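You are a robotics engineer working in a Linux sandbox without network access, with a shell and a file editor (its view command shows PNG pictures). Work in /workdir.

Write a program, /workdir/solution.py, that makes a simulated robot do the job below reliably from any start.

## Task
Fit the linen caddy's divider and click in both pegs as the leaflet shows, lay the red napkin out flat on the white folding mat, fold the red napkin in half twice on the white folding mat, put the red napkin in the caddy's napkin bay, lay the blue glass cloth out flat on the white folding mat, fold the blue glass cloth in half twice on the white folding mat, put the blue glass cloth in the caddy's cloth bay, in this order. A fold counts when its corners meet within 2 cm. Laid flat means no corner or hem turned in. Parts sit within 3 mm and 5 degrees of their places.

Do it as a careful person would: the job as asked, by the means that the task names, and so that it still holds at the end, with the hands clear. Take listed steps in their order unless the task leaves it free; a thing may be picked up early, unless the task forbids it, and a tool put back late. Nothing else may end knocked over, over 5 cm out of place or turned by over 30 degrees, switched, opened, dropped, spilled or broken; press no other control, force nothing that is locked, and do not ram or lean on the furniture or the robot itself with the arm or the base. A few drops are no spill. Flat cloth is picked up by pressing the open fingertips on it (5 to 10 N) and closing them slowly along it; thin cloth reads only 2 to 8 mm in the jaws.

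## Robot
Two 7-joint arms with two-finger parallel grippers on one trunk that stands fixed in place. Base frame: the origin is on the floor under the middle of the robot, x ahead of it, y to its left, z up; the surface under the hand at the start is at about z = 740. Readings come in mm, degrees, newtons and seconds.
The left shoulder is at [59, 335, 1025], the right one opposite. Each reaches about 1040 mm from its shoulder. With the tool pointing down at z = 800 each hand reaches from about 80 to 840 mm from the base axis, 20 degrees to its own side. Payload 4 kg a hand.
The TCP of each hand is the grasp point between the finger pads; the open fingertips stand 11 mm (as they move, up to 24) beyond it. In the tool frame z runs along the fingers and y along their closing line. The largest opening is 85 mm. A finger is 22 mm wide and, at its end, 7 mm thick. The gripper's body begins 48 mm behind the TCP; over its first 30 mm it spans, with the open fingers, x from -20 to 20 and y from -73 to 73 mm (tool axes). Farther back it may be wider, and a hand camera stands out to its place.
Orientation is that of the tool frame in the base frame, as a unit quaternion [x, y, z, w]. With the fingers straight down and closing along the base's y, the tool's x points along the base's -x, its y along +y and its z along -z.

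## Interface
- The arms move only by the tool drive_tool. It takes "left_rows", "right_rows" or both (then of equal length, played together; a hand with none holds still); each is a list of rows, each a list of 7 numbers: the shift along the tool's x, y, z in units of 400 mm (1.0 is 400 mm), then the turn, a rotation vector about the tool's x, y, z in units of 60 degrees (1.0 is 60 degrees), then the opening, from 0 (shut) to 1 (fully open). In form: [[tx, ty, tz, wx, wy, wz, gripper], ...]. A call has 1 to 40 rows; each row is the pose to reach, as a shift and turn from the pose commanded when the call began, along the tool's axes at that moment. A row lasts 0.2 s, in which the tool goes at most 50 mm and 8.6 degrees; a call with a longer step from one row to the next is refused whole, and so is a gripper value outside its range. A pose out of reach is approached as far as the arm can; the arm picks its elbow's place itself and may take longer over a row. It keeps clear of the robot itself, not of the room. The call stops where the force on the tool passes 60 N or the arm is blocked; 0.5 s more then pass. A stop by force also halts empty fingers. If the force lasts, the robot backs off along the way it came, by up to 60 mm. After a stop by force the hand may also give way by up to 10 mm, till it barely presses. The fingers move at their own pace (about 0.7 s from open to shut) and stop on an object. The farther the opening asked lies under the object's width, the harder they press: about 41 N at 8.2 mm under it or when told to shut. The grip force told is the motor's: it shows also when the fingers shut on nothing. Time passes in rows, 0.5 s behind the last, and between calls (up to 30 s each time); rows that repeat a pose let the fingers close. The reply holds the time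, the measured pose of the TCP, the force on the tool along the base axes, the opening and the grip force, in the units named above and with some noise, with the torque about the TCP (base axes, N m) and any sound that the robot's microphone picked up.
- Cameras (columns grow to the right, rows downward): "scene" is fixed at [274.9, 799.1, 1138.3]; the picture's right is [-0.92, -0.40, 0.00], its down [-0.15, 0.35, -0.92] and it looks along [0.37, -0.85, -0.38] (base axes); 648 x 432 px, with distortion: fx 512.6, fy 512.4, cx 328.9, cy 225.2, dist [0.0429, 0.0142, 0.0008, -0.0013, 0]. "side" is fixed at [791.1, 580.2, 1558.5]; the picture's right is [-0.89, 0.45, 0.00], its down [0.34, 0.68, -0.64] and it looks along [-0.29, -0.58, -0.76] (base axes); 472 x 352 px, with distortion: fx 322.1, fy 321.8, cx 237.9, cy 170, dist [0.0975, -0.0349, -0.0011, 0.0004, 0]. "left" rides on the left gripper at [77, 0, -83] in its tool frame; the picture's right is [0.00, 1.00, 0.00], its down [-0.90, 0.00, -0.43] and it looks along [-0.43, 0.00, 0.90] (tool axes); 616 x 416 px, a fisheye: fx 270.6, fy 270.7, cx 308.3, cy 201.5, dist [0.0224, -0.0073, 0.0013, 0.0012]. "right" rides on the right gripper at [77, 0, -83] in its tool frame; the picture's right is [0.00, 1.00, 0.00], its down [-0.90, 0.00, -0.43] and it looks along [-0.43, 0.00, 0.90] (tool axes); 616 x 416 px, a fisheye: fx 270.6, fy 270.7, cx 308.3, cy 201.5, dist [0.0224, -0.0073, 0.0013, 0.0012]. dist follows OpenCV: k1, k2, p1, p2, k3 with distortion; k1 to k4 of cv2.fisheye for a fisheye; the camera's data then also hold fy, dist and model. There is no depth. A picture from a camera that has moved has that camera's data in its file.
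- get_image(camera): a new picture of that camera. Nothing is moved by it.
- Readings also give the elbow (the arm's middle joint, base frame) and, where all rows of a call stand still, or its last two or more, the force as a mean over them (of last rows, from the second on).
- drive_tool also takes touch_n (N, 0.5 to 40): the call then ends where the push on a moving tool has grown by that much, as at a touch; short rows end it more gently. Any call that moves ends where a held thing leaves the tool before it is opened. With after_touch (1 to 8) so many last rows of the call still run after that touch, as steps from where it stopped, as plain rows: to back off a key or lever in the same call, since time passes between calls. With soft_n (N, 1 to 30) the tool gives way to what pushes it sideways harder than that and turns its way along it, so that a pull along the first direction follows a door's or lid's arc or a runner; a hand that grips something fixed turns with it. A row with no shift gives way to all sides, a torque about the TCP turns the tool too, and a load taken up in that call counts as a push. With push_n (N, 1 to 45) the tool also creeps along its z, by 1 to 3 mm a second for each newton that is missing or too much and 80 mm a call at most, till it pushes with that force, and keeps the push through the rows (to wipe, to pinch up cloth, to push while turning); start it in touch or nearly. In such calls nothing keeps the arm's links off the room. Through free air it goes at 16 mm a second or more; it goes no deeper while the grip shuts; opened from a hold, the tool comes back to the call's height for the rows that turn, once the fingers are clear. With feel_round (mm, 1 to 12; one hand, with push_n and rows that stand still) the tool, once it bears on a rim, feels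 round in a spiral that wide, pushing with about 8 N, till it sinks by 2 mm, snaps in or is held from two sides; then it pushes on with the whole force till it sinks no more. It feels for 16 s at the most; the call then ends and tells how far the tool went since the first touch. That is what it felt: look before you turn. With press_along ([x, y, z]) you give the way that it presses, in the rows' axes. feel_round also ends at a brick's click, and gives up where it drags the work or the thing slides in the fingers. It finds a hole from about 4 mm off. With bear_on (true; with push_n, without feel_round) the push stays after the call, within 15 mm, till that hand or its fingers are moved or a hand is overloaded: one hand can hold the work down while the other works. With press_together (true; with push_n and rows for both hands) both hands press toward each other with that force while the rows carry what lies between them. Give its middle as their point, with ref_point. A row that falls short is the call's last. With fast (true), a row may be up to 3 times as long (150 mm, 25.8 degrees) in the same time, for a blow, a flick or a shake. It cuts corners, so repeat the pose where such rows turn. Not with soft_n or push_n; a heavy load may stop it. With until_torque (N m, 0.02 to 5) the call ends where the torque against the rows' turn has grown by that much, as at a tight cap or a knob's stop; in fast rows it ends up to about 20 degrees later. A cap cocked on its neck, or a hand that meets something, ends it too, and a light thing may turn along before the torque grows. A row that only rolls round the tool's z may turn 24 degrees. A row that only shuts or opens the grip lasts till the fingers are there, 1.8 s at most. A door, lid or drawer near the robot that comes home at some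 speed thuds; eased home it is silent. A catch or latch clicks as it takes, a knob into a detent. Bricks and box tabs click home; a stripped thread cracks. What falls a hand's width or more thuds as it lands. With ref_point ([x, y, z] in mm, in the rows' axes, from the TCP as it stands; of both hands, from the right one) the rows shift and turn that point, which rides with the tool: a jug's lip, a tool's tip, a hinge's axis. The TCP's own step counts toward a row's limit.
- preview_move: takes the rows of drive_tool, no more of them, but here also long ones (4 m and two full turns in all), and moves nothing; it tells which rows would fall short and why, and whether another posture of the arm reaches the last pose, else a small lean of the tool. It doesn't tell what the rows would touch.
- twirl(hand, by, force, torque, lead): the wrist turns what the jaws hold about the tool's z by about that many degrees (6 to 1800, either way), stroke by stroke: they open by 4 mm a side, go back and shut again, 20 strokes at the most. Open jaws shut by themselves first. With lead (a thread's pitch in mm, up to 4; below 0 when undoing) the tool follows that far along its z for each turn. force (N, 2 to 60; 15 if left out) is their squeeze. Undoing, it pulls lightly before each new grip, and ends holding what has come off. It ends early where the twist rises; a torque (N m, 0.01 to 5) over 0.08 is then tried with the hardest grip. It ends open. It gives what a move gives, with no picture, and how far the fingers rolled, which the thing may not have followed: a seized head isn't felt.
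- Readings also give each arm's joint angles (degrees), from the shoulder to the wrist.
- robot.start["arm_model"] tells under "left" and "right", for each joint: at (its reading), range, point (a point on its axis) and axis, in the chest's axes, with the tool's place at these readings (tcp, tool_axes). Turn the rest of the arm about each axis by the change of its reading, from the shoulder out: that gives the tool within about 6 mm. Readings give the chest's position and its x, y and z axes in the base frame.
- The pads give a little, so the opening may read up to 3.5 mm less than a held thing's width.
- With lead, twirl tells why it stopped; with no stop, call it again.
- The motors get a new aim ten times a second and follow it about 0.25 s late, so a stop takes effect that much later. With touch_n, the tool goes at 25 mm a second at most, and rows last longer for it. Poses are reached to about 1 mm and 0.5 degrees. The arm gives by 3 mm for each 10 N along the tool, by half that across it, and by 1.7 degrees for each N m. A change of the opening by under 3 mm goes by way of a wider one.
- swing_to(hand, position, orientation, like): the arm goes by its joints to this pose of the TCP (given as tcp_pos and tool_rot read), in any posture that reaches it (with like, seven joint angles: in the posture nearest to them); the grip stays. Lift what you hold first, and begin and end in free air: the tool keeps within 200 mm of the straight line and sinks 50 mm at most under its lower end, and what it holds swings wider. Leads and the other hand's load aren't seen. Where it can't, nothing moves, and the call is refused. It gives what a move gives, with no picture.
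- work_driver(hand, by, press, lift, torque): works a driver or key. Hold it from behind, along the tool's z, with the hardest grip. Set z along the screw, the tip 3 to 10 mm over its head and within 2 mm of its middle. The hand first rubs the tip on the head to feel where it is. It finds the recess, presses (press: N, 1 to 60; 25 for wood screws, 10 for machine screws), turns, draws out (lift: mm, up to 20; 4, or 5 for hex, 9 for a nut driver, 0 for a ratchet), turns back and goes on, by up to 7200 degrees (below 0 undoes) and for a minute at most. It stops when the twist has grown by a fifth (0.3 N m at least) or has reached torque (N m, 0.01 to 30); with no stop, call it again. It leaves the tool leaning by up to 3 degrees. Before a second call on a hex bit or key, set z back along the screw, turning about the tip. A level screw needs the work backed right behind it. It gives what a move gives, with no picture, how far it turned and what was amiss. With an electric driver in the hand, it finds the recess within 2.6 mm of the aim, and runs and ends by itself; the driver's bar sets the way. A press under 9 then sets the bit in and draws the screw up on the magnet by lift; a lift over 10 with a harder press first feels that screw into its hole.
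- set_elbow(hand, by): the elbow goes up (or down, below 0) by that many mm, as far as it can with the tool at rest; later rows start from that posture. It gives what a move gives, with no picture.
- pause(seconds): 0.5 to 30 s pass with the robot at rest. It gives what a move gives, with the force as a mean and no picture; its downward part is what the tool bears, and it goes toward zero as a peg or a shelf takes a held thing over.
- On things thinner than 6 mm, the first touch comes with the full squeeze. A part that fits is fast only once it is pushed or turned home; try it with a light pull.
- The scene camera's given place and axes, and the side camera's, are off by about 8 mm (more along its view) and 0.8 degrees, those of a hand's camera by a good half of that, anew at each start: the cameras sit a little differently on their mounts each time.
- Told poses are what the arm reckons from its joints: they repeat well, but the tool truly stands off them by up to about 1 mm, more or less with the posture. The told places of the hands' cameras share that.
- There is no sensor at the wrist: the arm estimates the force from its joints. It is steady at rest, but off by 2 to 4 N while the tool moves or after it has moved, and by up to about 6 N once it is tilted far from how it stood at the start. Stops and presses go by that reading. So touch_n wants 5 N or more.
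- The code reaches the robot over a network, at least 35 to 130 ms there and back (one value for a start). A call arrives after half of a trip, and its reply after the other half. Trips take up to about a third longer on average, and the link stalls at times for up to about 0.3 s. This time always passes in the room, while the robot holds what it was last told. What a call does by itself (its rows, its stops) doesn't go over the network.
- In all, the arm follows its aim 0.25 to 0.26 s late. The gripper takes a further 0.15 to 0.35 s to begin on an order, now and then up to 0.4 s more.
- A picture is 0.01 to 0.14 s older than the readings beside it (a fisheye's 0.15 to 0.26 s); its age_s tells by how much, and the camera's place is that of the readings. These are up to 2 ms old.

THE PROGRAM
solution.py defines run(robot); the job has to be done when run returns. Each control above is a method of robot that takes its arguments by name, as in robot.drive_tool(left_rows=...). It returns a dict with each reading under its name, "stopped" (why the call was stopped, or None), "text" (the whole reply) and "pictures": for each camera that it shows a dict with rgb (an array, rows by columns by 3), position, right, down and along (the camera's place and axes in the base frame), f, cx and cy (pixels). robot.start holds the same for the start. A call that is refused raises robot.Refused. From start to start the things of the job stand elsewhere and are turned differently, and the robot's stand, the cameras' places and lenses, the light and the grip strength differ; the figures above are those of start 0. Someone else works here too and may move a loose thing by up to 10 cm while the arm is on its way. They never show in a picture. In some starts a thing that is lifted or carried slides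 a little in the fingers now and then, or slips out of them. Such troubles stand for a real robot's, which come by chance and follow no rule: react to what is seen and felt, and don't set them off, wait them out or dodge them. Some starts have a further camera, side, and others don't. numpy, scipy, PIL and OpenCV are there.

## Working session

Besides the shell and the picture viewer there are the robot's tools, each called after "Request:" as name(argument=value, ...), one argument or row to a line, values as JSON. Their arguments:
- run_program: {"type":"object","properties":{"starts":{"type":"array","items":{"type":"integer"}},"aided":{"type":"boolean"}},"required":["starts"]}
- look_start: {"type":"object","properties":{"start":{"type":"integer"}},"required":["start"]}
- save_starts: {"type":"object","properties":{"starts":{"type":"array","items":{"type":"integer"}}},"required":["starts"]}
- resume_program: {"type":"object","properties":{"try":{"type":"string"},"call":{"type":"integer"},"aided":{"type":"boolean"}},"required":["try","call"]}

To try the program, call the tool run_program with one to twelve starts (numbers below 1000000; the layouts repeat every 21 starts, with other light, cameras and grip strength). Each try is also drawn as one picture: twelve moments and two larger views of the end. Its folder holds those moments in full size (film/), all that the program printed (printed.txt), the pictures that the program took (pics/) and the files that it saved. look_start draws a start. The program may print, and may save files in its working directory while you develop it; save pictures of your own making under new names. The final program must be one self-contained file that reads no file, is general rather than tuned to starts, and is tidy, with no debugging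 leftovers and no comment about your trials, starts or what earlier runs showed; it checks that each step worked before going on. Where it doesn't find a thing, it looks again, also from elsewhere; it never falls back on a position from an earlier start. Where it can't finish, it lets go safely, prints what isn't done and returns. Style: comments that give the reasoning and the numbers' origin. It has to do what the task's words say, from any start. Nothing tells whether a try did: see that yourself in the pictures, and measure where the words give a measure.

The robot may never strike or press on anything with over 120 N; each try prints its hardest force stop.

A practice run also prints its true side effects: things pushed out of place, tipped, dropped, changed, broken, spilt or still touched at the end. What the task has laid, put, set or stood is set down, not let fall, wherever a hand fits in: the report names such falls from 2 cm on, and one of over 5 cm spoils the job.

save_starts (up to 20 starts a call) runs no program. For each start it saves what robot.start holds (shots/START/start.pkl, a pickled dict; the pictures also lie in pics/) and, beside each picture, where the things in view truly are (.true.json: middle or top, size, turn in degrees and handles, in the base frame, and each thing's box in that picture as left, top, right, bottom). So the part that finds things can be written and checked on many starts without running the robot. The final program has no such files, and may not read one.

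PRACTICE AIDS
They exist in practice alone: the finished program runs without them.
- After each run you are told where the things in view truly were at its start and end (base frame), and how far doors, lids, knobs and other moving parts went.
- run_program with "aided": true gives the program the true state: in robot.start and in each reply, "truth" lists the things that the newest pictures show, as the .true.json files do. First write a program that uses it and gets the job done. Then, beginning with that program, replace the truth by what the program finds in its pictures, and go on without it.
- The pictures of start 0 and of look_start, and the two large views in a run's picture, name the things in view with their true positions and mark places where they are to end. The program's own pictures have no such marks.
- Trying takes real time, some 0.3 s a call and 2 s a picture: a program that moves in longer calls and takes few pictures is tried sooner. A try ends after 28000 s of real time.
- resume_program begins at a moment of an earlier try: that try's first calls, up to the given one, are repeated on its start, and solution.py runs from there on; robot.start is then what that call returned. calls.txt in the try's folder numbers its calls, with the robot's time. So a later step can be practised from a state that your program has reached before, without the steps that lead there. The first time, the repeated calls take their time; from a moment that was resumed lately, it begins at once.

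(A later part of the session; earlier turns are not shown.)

```bash
cd /workdir; ls runs | tail -15; wc -l src/*.py; for d in runs/074*2906 runs/074*2929; do echo == $d; cat $d/log.txt | grep -v "CHECKPOINT\|LOOK\|^   q \|ways\|share\|elbow" | cut -c1-200 | head -90; done
```

```text
073_start2725
073_start2747
073_start2763
074_start2793
074_start2815
074_start2838
074_start2860
074_start2882
074_start2906
074_start2929
074_start2951
074_start2974
074_start2998
074_start3020
074_start3038
   119 src/10_geometry.py
   368 src/20_motion.py
   172 src/30_eyes.py
   206 src/40_find.py
    87 src/50_bench.py
   105 src/70_outline.py
   269 src/75_hands.py
    67 src/78_touch.py
   415 src/79_parts.py
   285 src/80_cloth.py
   243 src/85_fold.py
    56 src/88_stow.py
  2392 total
== runs/074_start2906
empty {'left': 0.0, 'right': 0.0}
mount left [ 1.5  0.6  0.2  0.3 -0.1  0. ]
mount right [-1.6 -1.1 -6.1 -0.7  0.2 -0.1]
mat [496.2 -84.6 742.   -0.1   0.   90. ] 0.73
sockets 0.56 [436.6 315.1 780. ] [636.8 315.  780. ] 2
red (41, 5)
  TRUTH  t=41 [[-26, -305, -1], [-124, -213, -1], [-129, -257, -1], [-54, -342, -1]] open 0.25 top 71 d [134, 44, 113, 46, 113, 146]
 MOVE drag [0.8] [('c3', 39, 33, 'z-1')]
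  pinched [('r', 'W42', 'lean0', 2.4)]  r:c3[-31, -12, -17] r:c0[14, -31, -18]
  TRUTH  t=71 [[3, -122, 0], [27, 15, 16], [-16, 14, 1], [-69, -133, 1]] open 0.27 top 34 d [140, 46, 157, 73, 138, 178]
 MOVE pair 0.35 cost 24 [0.12, 0.69] [('c3', 21, -59, 'z1'), ('c3', 34, 79, 'z1')]
  pinched [('l', 'W52', 'lean-3', 2.4), ('r', 'W45', 'lean-4', 2.4)]  l:c0[-33, 43, -17] r:c0[-45, -60, -21]
 133:0.0(2.4 2.4) 143:0.9(2.4 2.4) 152:1.0(2.1 2.4) 163:2.7(2.1 2.4) 170:4.7(2.1 2.4)  TRUTH hanging span 162 t=92 [[-10, -149, 189], [-4, -4, 72], [4, 145, 192], [-26, -12, 286]] open 0.13 top 346 d 
  lay: held 17 [110.8 110.8] beyond False cost 18 flip True
  TRUTH down  l:c3[-20, -90, -48] r:c3[-10, 74, -35] t=100 [[30, -109, 9], [-125, 12, 1], [33, 171, 1], [81, 17, 2]] open 0.58 top 45 d [198, 224, 161, 137, 281, 207]
  TRUTH  t=109 [[33, -113, 4], [-125, 12, 1], [34, 171, 1], [81, 29, 11]] open 0.62 top 46 d [202, 225, 149, 151, 285, 207]
 MOVE pair 0.53 cost 43 [0.8, 0.78] [('c2', 20, 2, 'z1'), ('c1', 1, -6, 'z1')]
  pinched [('l', 'W42', 'lean0', 12.3), ('r', 'W42', 'lean0', 2.1)]  l:c2[4, 5, -1] r:c1[-6, 0, 1]
 194:0.0(12.3 2.1) 203:-0.5(12.3 2.1) 213:-0.4(12.3 2.1) 222:-0.1(12.3 2.1) 233:-0.4(12.3 2.1) 243:0.6(12.3 2.1) 252:2.1(12.3 2.1) 261:4.6(12.3 2.1)  TRUTH hanging span 254 t=135 [[13, -125, 61], [-1,
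  lay: held 22 [14.3 14.3] beyond True cost 18 flip True
  TRUTH down  l:c2[7, 5, -1] r:c1[-5, -1, 1] t=144 [[-132, -160, 1], [129, -151, 10], [121, 108, 6], [-114, 112, 30]] open 0.92 top 30 d [262, 260, 237, 275, 370, 360]
  TRUTH  t=156 [[-83, -108, 1], [187, -62, 8], [187, 194, 13], [-75, 162, 1]] open 0.88 top 13 d [274, 257, 265, 271, 406, 346]
 MOVE pair 0.61 cost 16 [0.8, 0.95] [('c3', -71, 0, 'z1'), ('c0', -3, 0, 'z1')]
Laying out the red cloth: the fingers caught on something hard.
  TRUTH  t=192 [[-79, -105, 9], [187, -63, 8], [180, 196, 13], [-85, 148, 1]] open 0.87 top 15 d [270, 260, 270, 254, 398, 345]
 MOVE pair 0.42 cost 12 [0.35, 0.8] [('c3', -76, -39, 'z1'), ('c1', -73, -52, 'z8')]
Laying out the red cloth: the fingers caught on something hard.
  TRUTH  t=221 [[-80, -105, 8], [181, -65, 7], [174, 197, 12], [-92, 141, 1]] open 0.86 top 23 d [265, 263, 273, 247, 396, 343]
 MOVE pair 0.40 cost 19 [0.95, 0.61] [('c3', -55, 42, 'z1'), ('c0', 20, -48, 'z8')]
Laying out the red cloth: the fingers caught on something hard.
  TRUTH  t=247 [[-53, -124, 5], [181, -66, 7], [175, 197, 12], [-92, 133, 1]] open 0.84 top 21 d [242, 264, 275, 260, 395, 339]
 MOVE pair 0.37 cost 10 [0.95, 0.8] [('c3', -55, 43, 'z1'), ('c0', -3, 0, 'z5')]
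Laying out the red cloth: the fingers caught on something hard.
  TRUTH  t=272 [[-46, -111, 11], [181, -66, 7], [175, 197, 12], [-90, 123, 0]] open 0.82 top 24 d [232, 264, 276, 239, 380, 331]
 MOVE pair 0.16 cost 13 [0.29, 0.8] [('c3', -55, -50, 'z0'), ('c1', -50, -34, 'z7')]
Laying out the red cloth: the fingers caught on something hard.
  TRUTH  t=302 [[-46, -111, 11], [177, -67, 7], [173, 195, 12], [-96, 125, 0]] open 0.82 top 24 d [228, 263, 279, 242, 377, 335]
 MOVE pair 0.13 cost 10 [0.95, 0.67] [('c3', -48, 27, 'z0'), ('c0', 0, -6, 'z11')]
Laying out the red cloth: the fingers caught on something hard.
  TRUTH  t=337 [[-25, -98, 21], [177, -67, 8], [173, 195, 12], [-93, 117, 0]] open 0.8 top 28 d [205, 263, 278, 227, 355, 328]
 MOVE pair 0.29 cost 41 [0.58, 0.21] [('c0', 14, -102, 'z21'), ('c0', 5, 1, 'z21')]
  pinched [('l', 'W49', 'lean-7', 2.1), ('r', 'W52', 'lean-3', 3.6)]  l:c0[-66, -9, 14] r:c0[-7, -1, 22]
 89:0.0(2.1 3.6) 98:-0.1(2.1 3.6) 108:0.3(2.1 3.6) 117:1.2(2.1 3.6) 127:2.3(2.1 3.6) 136:1.9(2.1 2.1) 147:5.9(2.1 2.1)  TRUTH hanging span 138 t=373 [[0, -73, 347], [13, -83, 99], [19, 52, 5], [-52, 3
  lay: held 22 [130.2 130.2] beyond False cost 19 flip True
  TRUTH down  l:c3[50, -93, 36] r:c0[-7, 0, 19] t=380 [[135, -84, 33], [-97, -88, 1], [-166, 71, 1], [23, 28, 66]] open 0.57 top 66 d [235, 174, 205, 162, 341, 180]
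  TRUTH  t=391 [[155, -96, 45], [-91, -93, 1], [-166, 71, 1], [23, 21, 52]] open 0.6 top 53 d [250, 181, 202, 177, 365, 170]
SETBACK the red cloth won't lie flat
== runs/074_start2929
empty {'left': 0.0, 'right': 0.0}
mount left [-1.9  0.1  2.3 -0.3  0.4 -0.1]
mount right [ 2.7  0.1 -8.6  0.4  1.1 -0.3]
mat [597.9 -86.1 742.    0.1   0.   90. ] 0.63
sockets 0.34 [537.5 314.2 780. ] [738.3 314.8 780. ] 2
blue (50, 4.5)
  TRUTH  t=53 [[23, -424, 1], [63, -487, -1], [145, -477, -1], [79, -403, -1]] open 0.23 top 79 d [74, 82, 99, 59, 133, 85]
 MOVE drag [0.77] [('c0', 39, 21, 'z1')]
  pinched [('r', 'W43', 'lean0', 3.1)]  r:c0[-28, -7, -8]
  TRUTH  t=83 [[68, -234, 1], [92, 3, 1], [40, 95, 1], [-1, -74, 1]] open 0.35 top 37 d [239, 105, 175, 174, 331, 122]
 MOVE pair 0.48 cost 30 [0.95, 0.23] [('c2', -2, 0, 'z1'), ('c3', 22, -58, 'z1')]
  pinched [('l', 'W32', 'lean0', 1.6), ('r', 'W52', 'lean-12', 3.7)]  l:c2[-1, 0, -1] r:c3[61, 25, 4]
 111:0.0(1.6 3.7) 120:0.4(1.6 3.7) 130:-0.1(1.6 3.7) 140:0.3(1.6 3.7) 149:2.1(1.6 3.7) 158:5.6(1.6 3.7)  TRUTH hanging span 150 t=105 [[23, -153, 51], [-14, -20, 242], [-1, 75, 325], [-45, -70, 291]] 
  lay: held 22 [ 91.3 131.3] beyond False cost 23 flip True
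  TRUTH down  l:c2[1, 0, -1] r:c3[19, 55, -10] t=112 [[-121, -190, 6], [37, -61, 4], [128, 36, 12], [77, -83, 16]] open 0.39 top 39 d [204, 133, 130, 226, 337, 47]
  TRUTH  t=123 [[-121, -190, 7], [36, -60, 3], [135, 45, 12], [78, -84, 20]] open 0.43 top 37 d [204, 145, 142, 226, 348, 51]
  TRUTH  t=126 [[-121, -190, 7], [36, -60, 3], [135, 45, 12], [78, -84, 20]] open 0.43 top 37 d [204, 145, 142, 226, 348, 51]
 MOVE pair 0.49 cost 37 [0.26, 0.95] [('c1', 10, 84, 'z3'), ('c0', -3, 1, 'z7')]
SHORT [('left hand out of reach, approached as far as the arm can', 'row 14 (row 14: joint 4 at its end (1 is at the shoulder); short by 2.0 mm and 0.0 degrees)')] {'l': [44, 86, 5, 1, -9, 91, -77], '
SHORT [('left hand out of reach, approached as far as the arm can', 'row 1 (row 1: joint 4 at its end (1 is at the shoulder); short by 10.0 mm and 0.0 degrees)')] {'l': [44, 84, 5, 4, -9, 89, -77], 'r
  pinched [('l', 'W52', 'lean-3', 2.8), ('r', 'W32', 'lean0', 1.6)]  l:c1[82, -25, 8] r:c0[5, -1, 6]
 117:0.0(2.8 1.6) 125:1.6(2.8 1.6) 133:4.7(2.8 1.6)  TRUTH hanging span 126 t=155 [[0, -63, 333], [-53, 84, 260], [35, 104, 33], [-9, -31, 45]] open 0.11 top 340 d [173, 244, 143, 289, 345, 248]
  lay: held 19 [117.7 157.7] beyond False cost 18 flip True
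  TRUTH down  l:c1[94, 14, 36] r:c0[5, 0, 6] t=162 [[133, -33, 15], [65, 172, 1], [-104, 148, 24], [-155, 5, 1]] open 0.62 top 34 d [217, 173, 153, 291, 299, 277]
  TRUTH  t=171 [[147, -44, 3], [61, 178, 1], [-105, 148, 24], [-155, 5, 1]] open 0.65 top 33 d [239, 171, 153, 307, 318, 277]
 MOVE pair 0.50 cost 44 [0.71, 0.95] [('c2', 53, 15, 'z24'), ('c3', -4, 0, 'z1')]
  pinched [('l', 'W44', 'lean-12', 5.6), ('r', 'W32', 'lean0', 2.8)]  l:c2[13, 31, -2] r:c3[2, -1, 0]
 151:0.0(5.6 2.8) 163:-1.1(5.6 2.8) 172:2.7(5.6 2.8) 180:5.7(5.6 2.8)  TRUTH hanging span 171 t=214 [[-3, -113, 41], [-11, 112, 25], [3, 53, 300], [-1, -84, 327]] open 0.09 top 342 d [226, 281, 140, 2
  lay: held 29 [ 62.6 102.6] beyond False cost 18 flip True
  TRUTH down  l:c2[43, -150, -34] r:c3[4, 0, 0] t=221 [[-152, -98, 3], [-173, 154, 15], [-8, 22, 17], [131, -58, 10]] open 0.63 top 41 d [254, 211, 161, 286, 188, 372]
  TRUTH  t=231 [[-152, -98, 2], [-167, 159, 9], [4, 27, 11], [131, -58, 15]] open 0.66 top 29 d [258, 216, 153, 287, 201, 370]
 MOVE pair 0.65 cost 54 [0.8, 0.95] [('c2', 0, -82, 'z11'), ('c0', -2, 2, 'z2')]
Laying out the blue cloth: the fingers caught on something hard.
  TRUTH  t=265 [[-152, -100, 3], [-146, 164, 8], [-19, 0, 11], [115, -77, 14]] open 0.59 top 27 d [265, 207, 155, 269, 167, 356]
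 MOVE pair 0.85 cost 18 [0.95, 0.95] [('c1', -24, 7, 'z8'), ('c0', -2, 2, 'z3')]
Laying out the blue cloth: stopped in row 3 (left hand): the force on the tool passed its limit at 64 N (the readings are from after the stop); the commanded pose is now the measured one.
  TRUTH  t=294 [[-152, -100, 3], [-142, 166, 1], [-24, 0, 14], [116, -76, 14]] open 0.61 top 25 d [267, 204, 160, 270, 162, 355]
 MOVE pair 0.41 cost 21 [0.7, 0.94] [('c2', -33, 48, 'z14'), ('c3', 9, -3, 'z14')]
Laying out the blue cloth: the fingers caught on something hard.
  TRUTH  t=338 [[-160, -103, 3], [-144, 166, 1], [-64, -29, 8], [115, -87, 12]] open 0.59 top 20 d [270, 211, 189, 276, 121, 363]
 MOVE pair 0.74 cost 22 [0.8, 0.95] [('c1', -33, 4, 'z1'), ('c0', -3, 0, 'z3')]
  pinched [('l', 'W42', 'lean0', 0.0), ('r', 'W32', 'lean0', 1.9)]  l:c1[-3, -56, -7] r:c0[0, 0, 1]
  pinched [('l', 'W51', 'lean0', 2.5)]  l:c1[-12, -25, -15]
 171:0.0(1.9 1.9) 183:-1.1(1.9 1.9) 192:-0.2(1.9 1.9) 202:0.2(1.9 1.9) 211:2.5(1.9 1.9) 217:5.4(1.9 1.9)  TRUTH hanging span 208 t=373 [[0, -103, 326], [-6, 79, 300], [-94, 130, 60], [0, -86, 52]] ope
  lay: held 16 [39. 79.] beyond False cost 18 flip True
  TRUTH down  l:c1[-10, -29, -22] r:c0[1, -1, 0] t=380 [[129, -93, 14], [116, 76, 36], [-93, 152, 5], [-107, -93, 1]] open 0.76 top 50 d [171, 225, 246, 237, 332, 283]
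  (left the tool, going on)
  TRUTH  t=393 [[155, -98, 2], [101, 69, 7], [-94, 152, 5], [-107, -93, 1]] open 0.79 top 45 d [176, 212, 246, 263, 354, 265]
SETBACK the blue cloth won't lie flat
```

```bash
cd /workdir; cat src/80_cloth.py
```

```text
# ---------------------------------------------------------------- laying flat

def lifting_course(bench, grips, hand):
    """From two pinches straight up, then round and over until the cloth hangs across the mat."""
    tips = {h: anchor(grip) - 4 * grip.inward for h, grip in grips.items()}
    line, middle, grip = tips['left'] - tips['right'], (tips['left'] + tips['right']) / 2, grips[hand]
    swing, square = wrap(bearing(bench.mat_axes[:, 1]) - bearing(line)), unit(np.cross(line, UP))
    # The closing line turns the short way until it is square to the line between the hands.
    ahead, first = 1 if square @ grip.inward > 0 else -1, pinch_station(bench, grip)
    # The hands come up 30 mm closer than they gripped, so that the cloth between them starts slack.
    line = line - 30 * unit(line) * (length(line) > 160)
    return [first._replace(way=ahead * first.way, pitch=ahead * first.pitch),
            Station([at(tips[hand], MAT_TOP + 90)], ahead * grip.inward, 0, 0.19)] + [
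        Station([at(middle + moved * (bench.mat - middle) + SIDE[hand] * turn(UP, swung * swing) @ line / 2, MAT_TOP + rise)],
                turn(UP, swung * swing) @ square, 0, 0.1, 0, 28 * SIDE[hand])
        for moved, swung, rise in ((0.3, 0, 200), (0.7, 0.2, 290), (1, 0.6, 320), (1, 1, 320))]


def laying_course(bench, hand, span, hang, ahead, aside, beyond, splay=45):
    """Lay the hanging cloth down away from the robot, dragging it, until the hands are `ahead` of the mat's middle.

    With `beyond` its hem is first let down past the table's edge, 197 mm before the mat's middle.
    Drawn up over that edge and over the mat's, the trailing tips can't get under the cloth."""
    x, side = bench.mat_axes[:, 0], SIDE[hand]
    if beyond:
        path = (-185, hang + 32), (-222, hang + 15), (-222, hang - 50), (-150, hang - 70), (ahead - 160, 140), (ahead - 85, 60)
    else:
        path = (ahead - hang - 40, hang + 30), (ahead - hang - 22, hang - 5), (ahead - hang + 45, hang - 50), (ahead - 110, 100)
    y = aside + side * span / 2
    # A corner is let go along its diagonal and well pitched, else its tip keeps standing up.
    return [Station([bench.on_mat(along, y, MAT_TOP + rise)], x, 12, 0.1, 0, 28 * side) for along, rise in path] + [
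        Station([bench.on_mat(ahead - 45, y, MAT_TOP + 30)], turn(UP, 0.67 * splay * side) @ x, 20, 0.2),
        release_station(bench.on_mat(ahead, y, MAT_TOP + 4), turn(UP, splay * side) @ x, 20, wipe=10)]


def turns_over(grips):
    """Whether the side that is now on top will lie underneath."""
    line = grips['left'].edge - grips['right'].edge
    return sum(np.cross(grip.inward, line)[2] for grip in grips.values()) > 0


def pair_plans(bench, grips):
    """The ways to share two grips between the hands, as (cost, grips, poses)."""
    for one, other in (grips, grips[::-1]):
        line, taken = one.edge - other.edge, {'left': one, 'right': other}
        # The arms don't cross: the left hand is the left one, or at the cloth's left side the far one.
        if unit(line) @ bench.mat_axes[:, 1] > (-0.4 if unit(line) @ bench.mat_axes[:, 0] > 0 else 0.35):
            cost, poses = plan(bench, {h: lifting_course(bench, taken, h) + laying_course(
                bench, h, min(length(line) + 10, 285), 280, 135, 0, False) for h in HANDS})
            yield cost, taken, poses


def stretch(bench, longest):
    """Move the hands apart until the cloth between them is taut, and return their span.

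    Past the `longest` span they hold no hem, and they go back to one that is easy to lay down."""
    bot, across, zero = bench.bot, bench.mat_axes[:, 1], None
    while True:
        span = length(bot.tips('left') - bot.tips('right')) + 10
        bot.go({h: [(bot.place(h) + SIDE[h] * 5 * across, None, None)] for h in HANDS})
        pull = (bot.force('right') - bot.force('left')) @ across / 2
        # The force reading shifts by a few newtons whenever the arms start to move, so the first step sets its zero.
        zero = pull if zero is None else zero
        print(' %.0f:%.1f(%.1f %.1f)' % (span, pull - zero, bot.opening('left'), bot.opening('right')), end='')  #DEV
        if span > longest or not all(bot.holding(h) for h in HANDS):
            print(in_jaws(bench, HANDS)); snap(bench, 'stretch', ('scene',))  #DEV
            bot.go({h: [(bot.place(h) - SIDE[h] * max(span / 2 - 95, 0) * across, None, None)] for h in HANDS})
            if span > longest:
                return 190
            raise Setback('the cloth slid from the fingers')
        if pull - zero > 3:
            return span - 1.2 * (pull - zero) - 2


def spread(bench, grips, poses, size, odds):
    """Lift the cloth by two pinches, pull it taut between them and lay it out on the mat."""
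    bot, x = bench.bot, bench.mat_axes[:, 0]
    pinch(bench, grips, poses)
    # A clean tip reads 2.4 mm at the most and takes 6 mm from the span; a kinked one takes more.
    held = sum(np.interp(bot.opening(h), (2.2, 3), (6, 16)) for h in HANDS)
    odds = {h: odds[h] if bot.opening(h) < 4.5 else min(odds[h], 0.5) for h in HANDS}
    bot.go({h: poses[h][1:6] for h in HANDS}, step=45, rest=1)
    bot.raise_elbows(HANDS)
    span = stretch(bench, size.max() + 50)
    cloth_probe(bench, 'hanging span %.0f' % span)  #DEV
    misses = np.abs(span + held - size)
    # The cloth is laid toward the mat's right edge, which leaves the fingers room beside the caddy.
    if misses.min() < 28:
        hang = size[1 - misses.argmin()] - held / 2
        ahead, aside = (hang - held / 2) / 2, (span + held) / 2 - 160
    else:
        # The hem below the likelier corner comes to lie near the mat's middle.
        hang, ahead, aside = size.max(), 130, min((odds['right'] - odds['left']) * span / 3, 115 - span / 2)
    for beyond, splay in itertools.product((True, False)[int(misses.min() >= 28):], (45, 0)):
        courses = {h: laying_course(bench, h, span, hang, ahead, aside, beyond, splay) for h in HANDS}
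        cost, poses = plan(bench, courses, {h: (facing_of(bot.axes(h), x),) for h in HANDS}, {h: 0 for h in HANDS})
        print('  lay: held %.0f' % held, misses, 'beyond', beyond, 'cost %.0f' % cost, 'flip', turns_over(grips))  #DEV
        if cost < 300 and bot.reaches(poses):
            break
    else:
        raise Setback('the arms would not reach')
    bot.go({h: poses[h][:1 + beyond] for h in HANDS}, step=35, rest=3)
    bot.go({h: poses[h][1 + beyond:] for h in HANDS}, step=30)
    heads = [(bot.tips(h), 0.95 if misses.min() < 12 else odds[h]) for h in HANDS]
    cloth_probe(bench, 'down ' + in_jaws(bench, HANDS))  #DEV
    release(bench, {h: course[-1].way for h, course in courses.items()}, wipe=10)
    return heads, x


def corner_odds(outline, trail):
    """The outline's vertices with the chance that each is a corner of the cloth.

    A crease meets a hem at 90 degrees or more, so a sharper vertex is a corner unless a pinch made
    it. What trails last behind the hands hung lowest, and that is always a corner."""
    vertices, odds = outline.vertices(), []
    for vertex in vertices:
        chance = np.interp(vertex.angle, (95, 115, 150), (0.8, 0.3, 0.05))
        if trail is not None:
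            heads, way = trail
            if vertex.point @ way < (outline.rim @ way).min() + 12:
                chance = max(chance, np.interp(vertex.angle, (110, 150), (0.95, 0.5)))
            for head, was in heads:
                if length((vertex.point - head)[:2]) < 45:
                    chance = was * np.interp(vertex.angle, (115, 150), (1, 0.5))
        odds.append(chance)
    return vertices, odds


def promising_pairs(outline, size, trail):
    """Pairs of vertices for the two hands, as (promise, vertices, their odds of being corners)."""
    pairs = []
    for (a, p), (b, q) in itertools.combinations(zip(*corner_odds(outline, trail)), 2):
        apart = length(a.point - b.point)
        if apart < 105:
            continue
        match = np.interp(min(np.abs(apart + 4 - size)), (14, 35), (1, 0))
        straight = min(outline.waviness(a.index, b.index), outline.waviness(b.index, a.index)) < 16
        # Two neighbouring corners end the search. A corner and a point of its hem bring a neighbour to light.
        neighbours = 0 if apart > size.max() + 20 else 0.35 + 0.4 * match + 0.25 * match * straight
        ending = max(p * q, 0.5 * match * max(p, q)) * neighbours
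        opening = max(p, q) * (0.2 + 0.2 * straight + 0.1 * min(apart / 200, 1)) * (apart < size.max() + 20)
        # Taking the same two points again would change little.
        again = trail is not None and all(any(length((v.point - head)[:2]) < 50 for head, _ in trail[0]) for v in (a, b))
        pairs.append(((ending + (1 - ending) * opening) * (0.25 if again else 1), (a, b), (p, q)))
    return pairs


def vertex_grip(bench, vertex, chance, veer):
    """A fold springs out of the narrow pinch that suits a corner."""
    width = np.interp(chance, (0.5, 0.8, 0.9), (52, 42, P['tipW']))
    return edge_grip(bench, vertex.point, turn(UP, veer) @ vertex.inward, width, 9, width * np.radians(3))


def drag_by_an_edge(bench, outline, trail, missed):
    """Drag the cloth over the mat by its likeliest corner."""
    options = []
    for vertex, chance in zip(*corner_odds(outline, trail)):
        for hand, veer in itertools.product(HANDS, (0, -30, 30)):
            grip = vertex_grip(bench, vertex, chance, veer)
            cost, poses = plan(bench, {hand: [pinch_station(bench, grip)]})
            cost += 0.1 * abs(veer) + 25 * (hand == 'left') + 40 * (1 - chance)
            options.append((cost + 30 * sum(length(vertex.point - point) < 25 for point in missed), {hand: grip}, poses, chance))
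    _, grips, poses, chance = first_in_reach(bench, options)
    mark(bench, 'drag', list(grips.values()), [chance])  #DEV
    missed += [grip.edge for grip in grips.values()]
    pinch(bench, grips, poses)
    head, way = drag(bench, *grips)
    return [(head, chance)], way


def sides(outline, corners):
    """Like promising_pairs(), for a cloth that lies nearly flat."""
    vertices = []
    for corner in corners:
        inward = unit(corners.mean(0) - corner)
        near = outline.rim[length(np.cross(outline.rim - corner, inward)) < 11]
        vertices.append(Vertex(0, corner + ((near - corner) @ inward).min() * inward, inward, 90))
    return [(0.9, (vertices[k - 1], vertices[k]), (0.95, 0.95)) for k in range(4)]


def spread_once(bench, outline, size, pairs, trail, missed):
    """The most promising move that the arms can make. Returns where the hands let go, and their way.

    `missed` lists the points that were gripped since the cloth last changed its shape."""
    best = -np.inf, None
    pairs = [(promise * 0.6 ** sum(length(v.point - point) < 25 for v in pair for point in missed), pair, odds)
             for promise, pair, odds in pairs if length((outline.middle - bench.mat)[:2]) < 200]
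    for promise, pair, odds in sorted(pairs, key=lambda pair: -pair[0])[:6]:
        for veers in [(0, 0)] + list(itertools.product((25, -25), repeat=2)):
            if promise - 0.1 * any(veers) <= max(best[0], 0.12):
                break
            grips = [vertex_grip(bench, *choice) for choice in zip(pair, odds, veers)]
            for cost, taken, poses in pair_plans(bench, grips):
                # A pinch turns a tip under. Only if the cloth is turned over does it come to the top, to be smoothed out.
                merit = promise * (1 if turns_over(taken) else 1 - 0.4 * promise ** 2) - 0.1 * any(veers) - max(cost - 45, 0) / 200
                if cost < 130 and merit > best[0]:
                    best = merit, (taken, poses, size, dict(zip(HANDS, odds if taken['left'] is grips[0] else odds[::-1])))
                    best_cost = cost  #DEV
    if best[1] is None:
        return drag_by_an_edge(bench, outline, trail, missed)
    mark(bench, 'pair %.2f cost %.0f' % (best[0], best_cost), list(best[1][0].values()), list(best[1][3].values()))  #DEV
    missed += [grip.edge for grip in best[1][0].values()]
    # How the cloth is laid down is settled once it hangs.
    if not hover(bench, best[1][0], {h: poses[:6] for h, poses in best[1][1].items()}):
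        raise Setback('the arms would not reach')
    return spread(bench, *best[1])


def flatness(outline, size):
    """None unless the cloth lies open; else its corners, how far short of each it ends, and whether its hems lie well."""
    if outline.area < 0.85 * size.prod():
        return None
    corners, gaps = outline.corners()
    ends = [outline.nearest(corner) for corner in corners]
    waves = max(outline.waviness(ends[k - 1], ends[k]) for k in range(4))
    sides = length(corners - np.roll(corners, 1, 0))
    short = min((np.tile(wanted, 2) - sides for wanted in (size, size[::-1])), key=lambda short: np.abs(short).sum()).max()
    print('  flat? gaps', gaps, 'waves %.0f short %.0f area %.2f' % (waves, short, outline.area / size.prod()))  #DEV
    if gaps.max() > 45 or waves > 35 or short > 45:
        return None
    # A hem that is turned in takes 20 mm or more from the outline, and a blunt corner some of that too.
    return corners, gaps, max(waves - 4, short) < 16 + max(gaps.max() - 10, 0) and outline.area > 0.955 * size.prod()


def square_up(bench, colour, corners):
    """The two nudges that do most to draw a flat cloth into a rectangle on the mat; none if it is one."""
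    local = ((corners - bench.mat) @ bench.mat_axes)[:, :2]
    quarters = np.sign(local - local.mean(0))
    half = min((TAUT_SIDES[colour][::order] / 2 for order in (1, -1)), key=lambda half: np.abs(local - local.mean(0) - quarters * half).sum())
    # Around the cloth, 17 mm of mat are wanted for the outer finger of a pinch.
    play = np.maximum(MAT_HALF - half - 17, 0) + 2
    shifts = np.c_[np.clip(local.mean(0), -play, play) + quarters * half - local, np.zeros(4)] @ bench.mat_axes.T
    print('  square_up', shifts[:, :2].round().astype(int).tolist())  #DEV
    if length(shifts).max() < 9:
        return []
    # Limp cloth follows a pull, whereas a push only wrinkles it.
    outward = unit(corners - corners.mean(0))
    need = 0.5 * length(shifts) + (shifts * outward).sum(1)
    return [(at(corners[k] - 45 * outward[k], MAT_TOP), shifts[k]) for k in np.argsort(-need)[:2]]


def lay_flat(bench, colour, around):
    """Returns the flat cloth's outline."""
    size, trail, missed, smoothed, squared, last = CLOTH_SIDES[colour], None, [], 0, 0, None
    for _ in range(ROUNDS):
        outline = see_cloth(bench, colour, around)
        if last is not None and np.percentile(length(outline.rim[::5, None] - last.rim).min(1), 90) > 22:
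            missed = []
        around, last = outline.middle, outline
        corners, gaps, even = flatness(outline, size) or (None, None, False)
        defects(bench, corners, gaps)  #DEV
        if bench.bot.state['time_s'] > P['until'] + (corners is not None) * 80: break  #DEV
        try:
            if corners is not None:
                # A tip that is turned in falls 12 mm or more short of its corner, one that stands up about 9.
                blunt = gaps > (-1, 7, 11)[min(smoothed, 2)]
                pulls = square_up(bench, colour, corners)
                # Beside the caddy, a finger needs room to get round the corner.
                local = ((corners - bench.mat) @ bench.mat_axes)[:, :2]
                on_mat = np.all(np.abs(local) < MAT_HALF + 3) and local[:, 1].max() < MAT_HALF[1] - 8
                if blunt.any() and smoothed < 3 and (on_mat or squared >= 3):
                    outward = unit(corners - corners.mean(0))
                    smooth(bench, [(corners[k] - max(62, 2 * gaps[k] + 10) * outward[k], outward[k]) for k in np.flatnonzero(blunt)])
                    smoothed += 1
                    continue
                # A cloth that covers too little has a hem or a pleat turned in, which no nudge draws out.
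                curable = (smoothed < 3 or not blunt.any()) and outline.area > 0.93 * size.prod()
                if pulls and (squared < 3 and curable or squared < 5 and not on_mat):
                    nudge(bench, pulls, bench.mat_axes[:, 0], 8.5)
                    squared += 1
                    continue
                if even and on_mat and gaps.max() < 11:
                    return outline
            pairs = promising_pairs(outline, size, trail) if corners is None else sides(outline, corners)
            trail = spread_once(bench, outline, size, pairs, trail, missed)
            around, smoothed, squared = bench.mat, 0, 0
        except Setback as trouble:
            print('Laying out the %s cloth: %s.' % (colour, trouble))
            if any(bench.bot.tips(h)[2] > CADDY_RIM + 30 and bench.bot.asked[h] == 0 for h in HANDS):
                trail, around = None, bench.mat
            smoothed, squared = smoothed + 1, squared + 1
            put_down(bench)
    raise Setback("the %s cloth won't lie flat" % colour)
```

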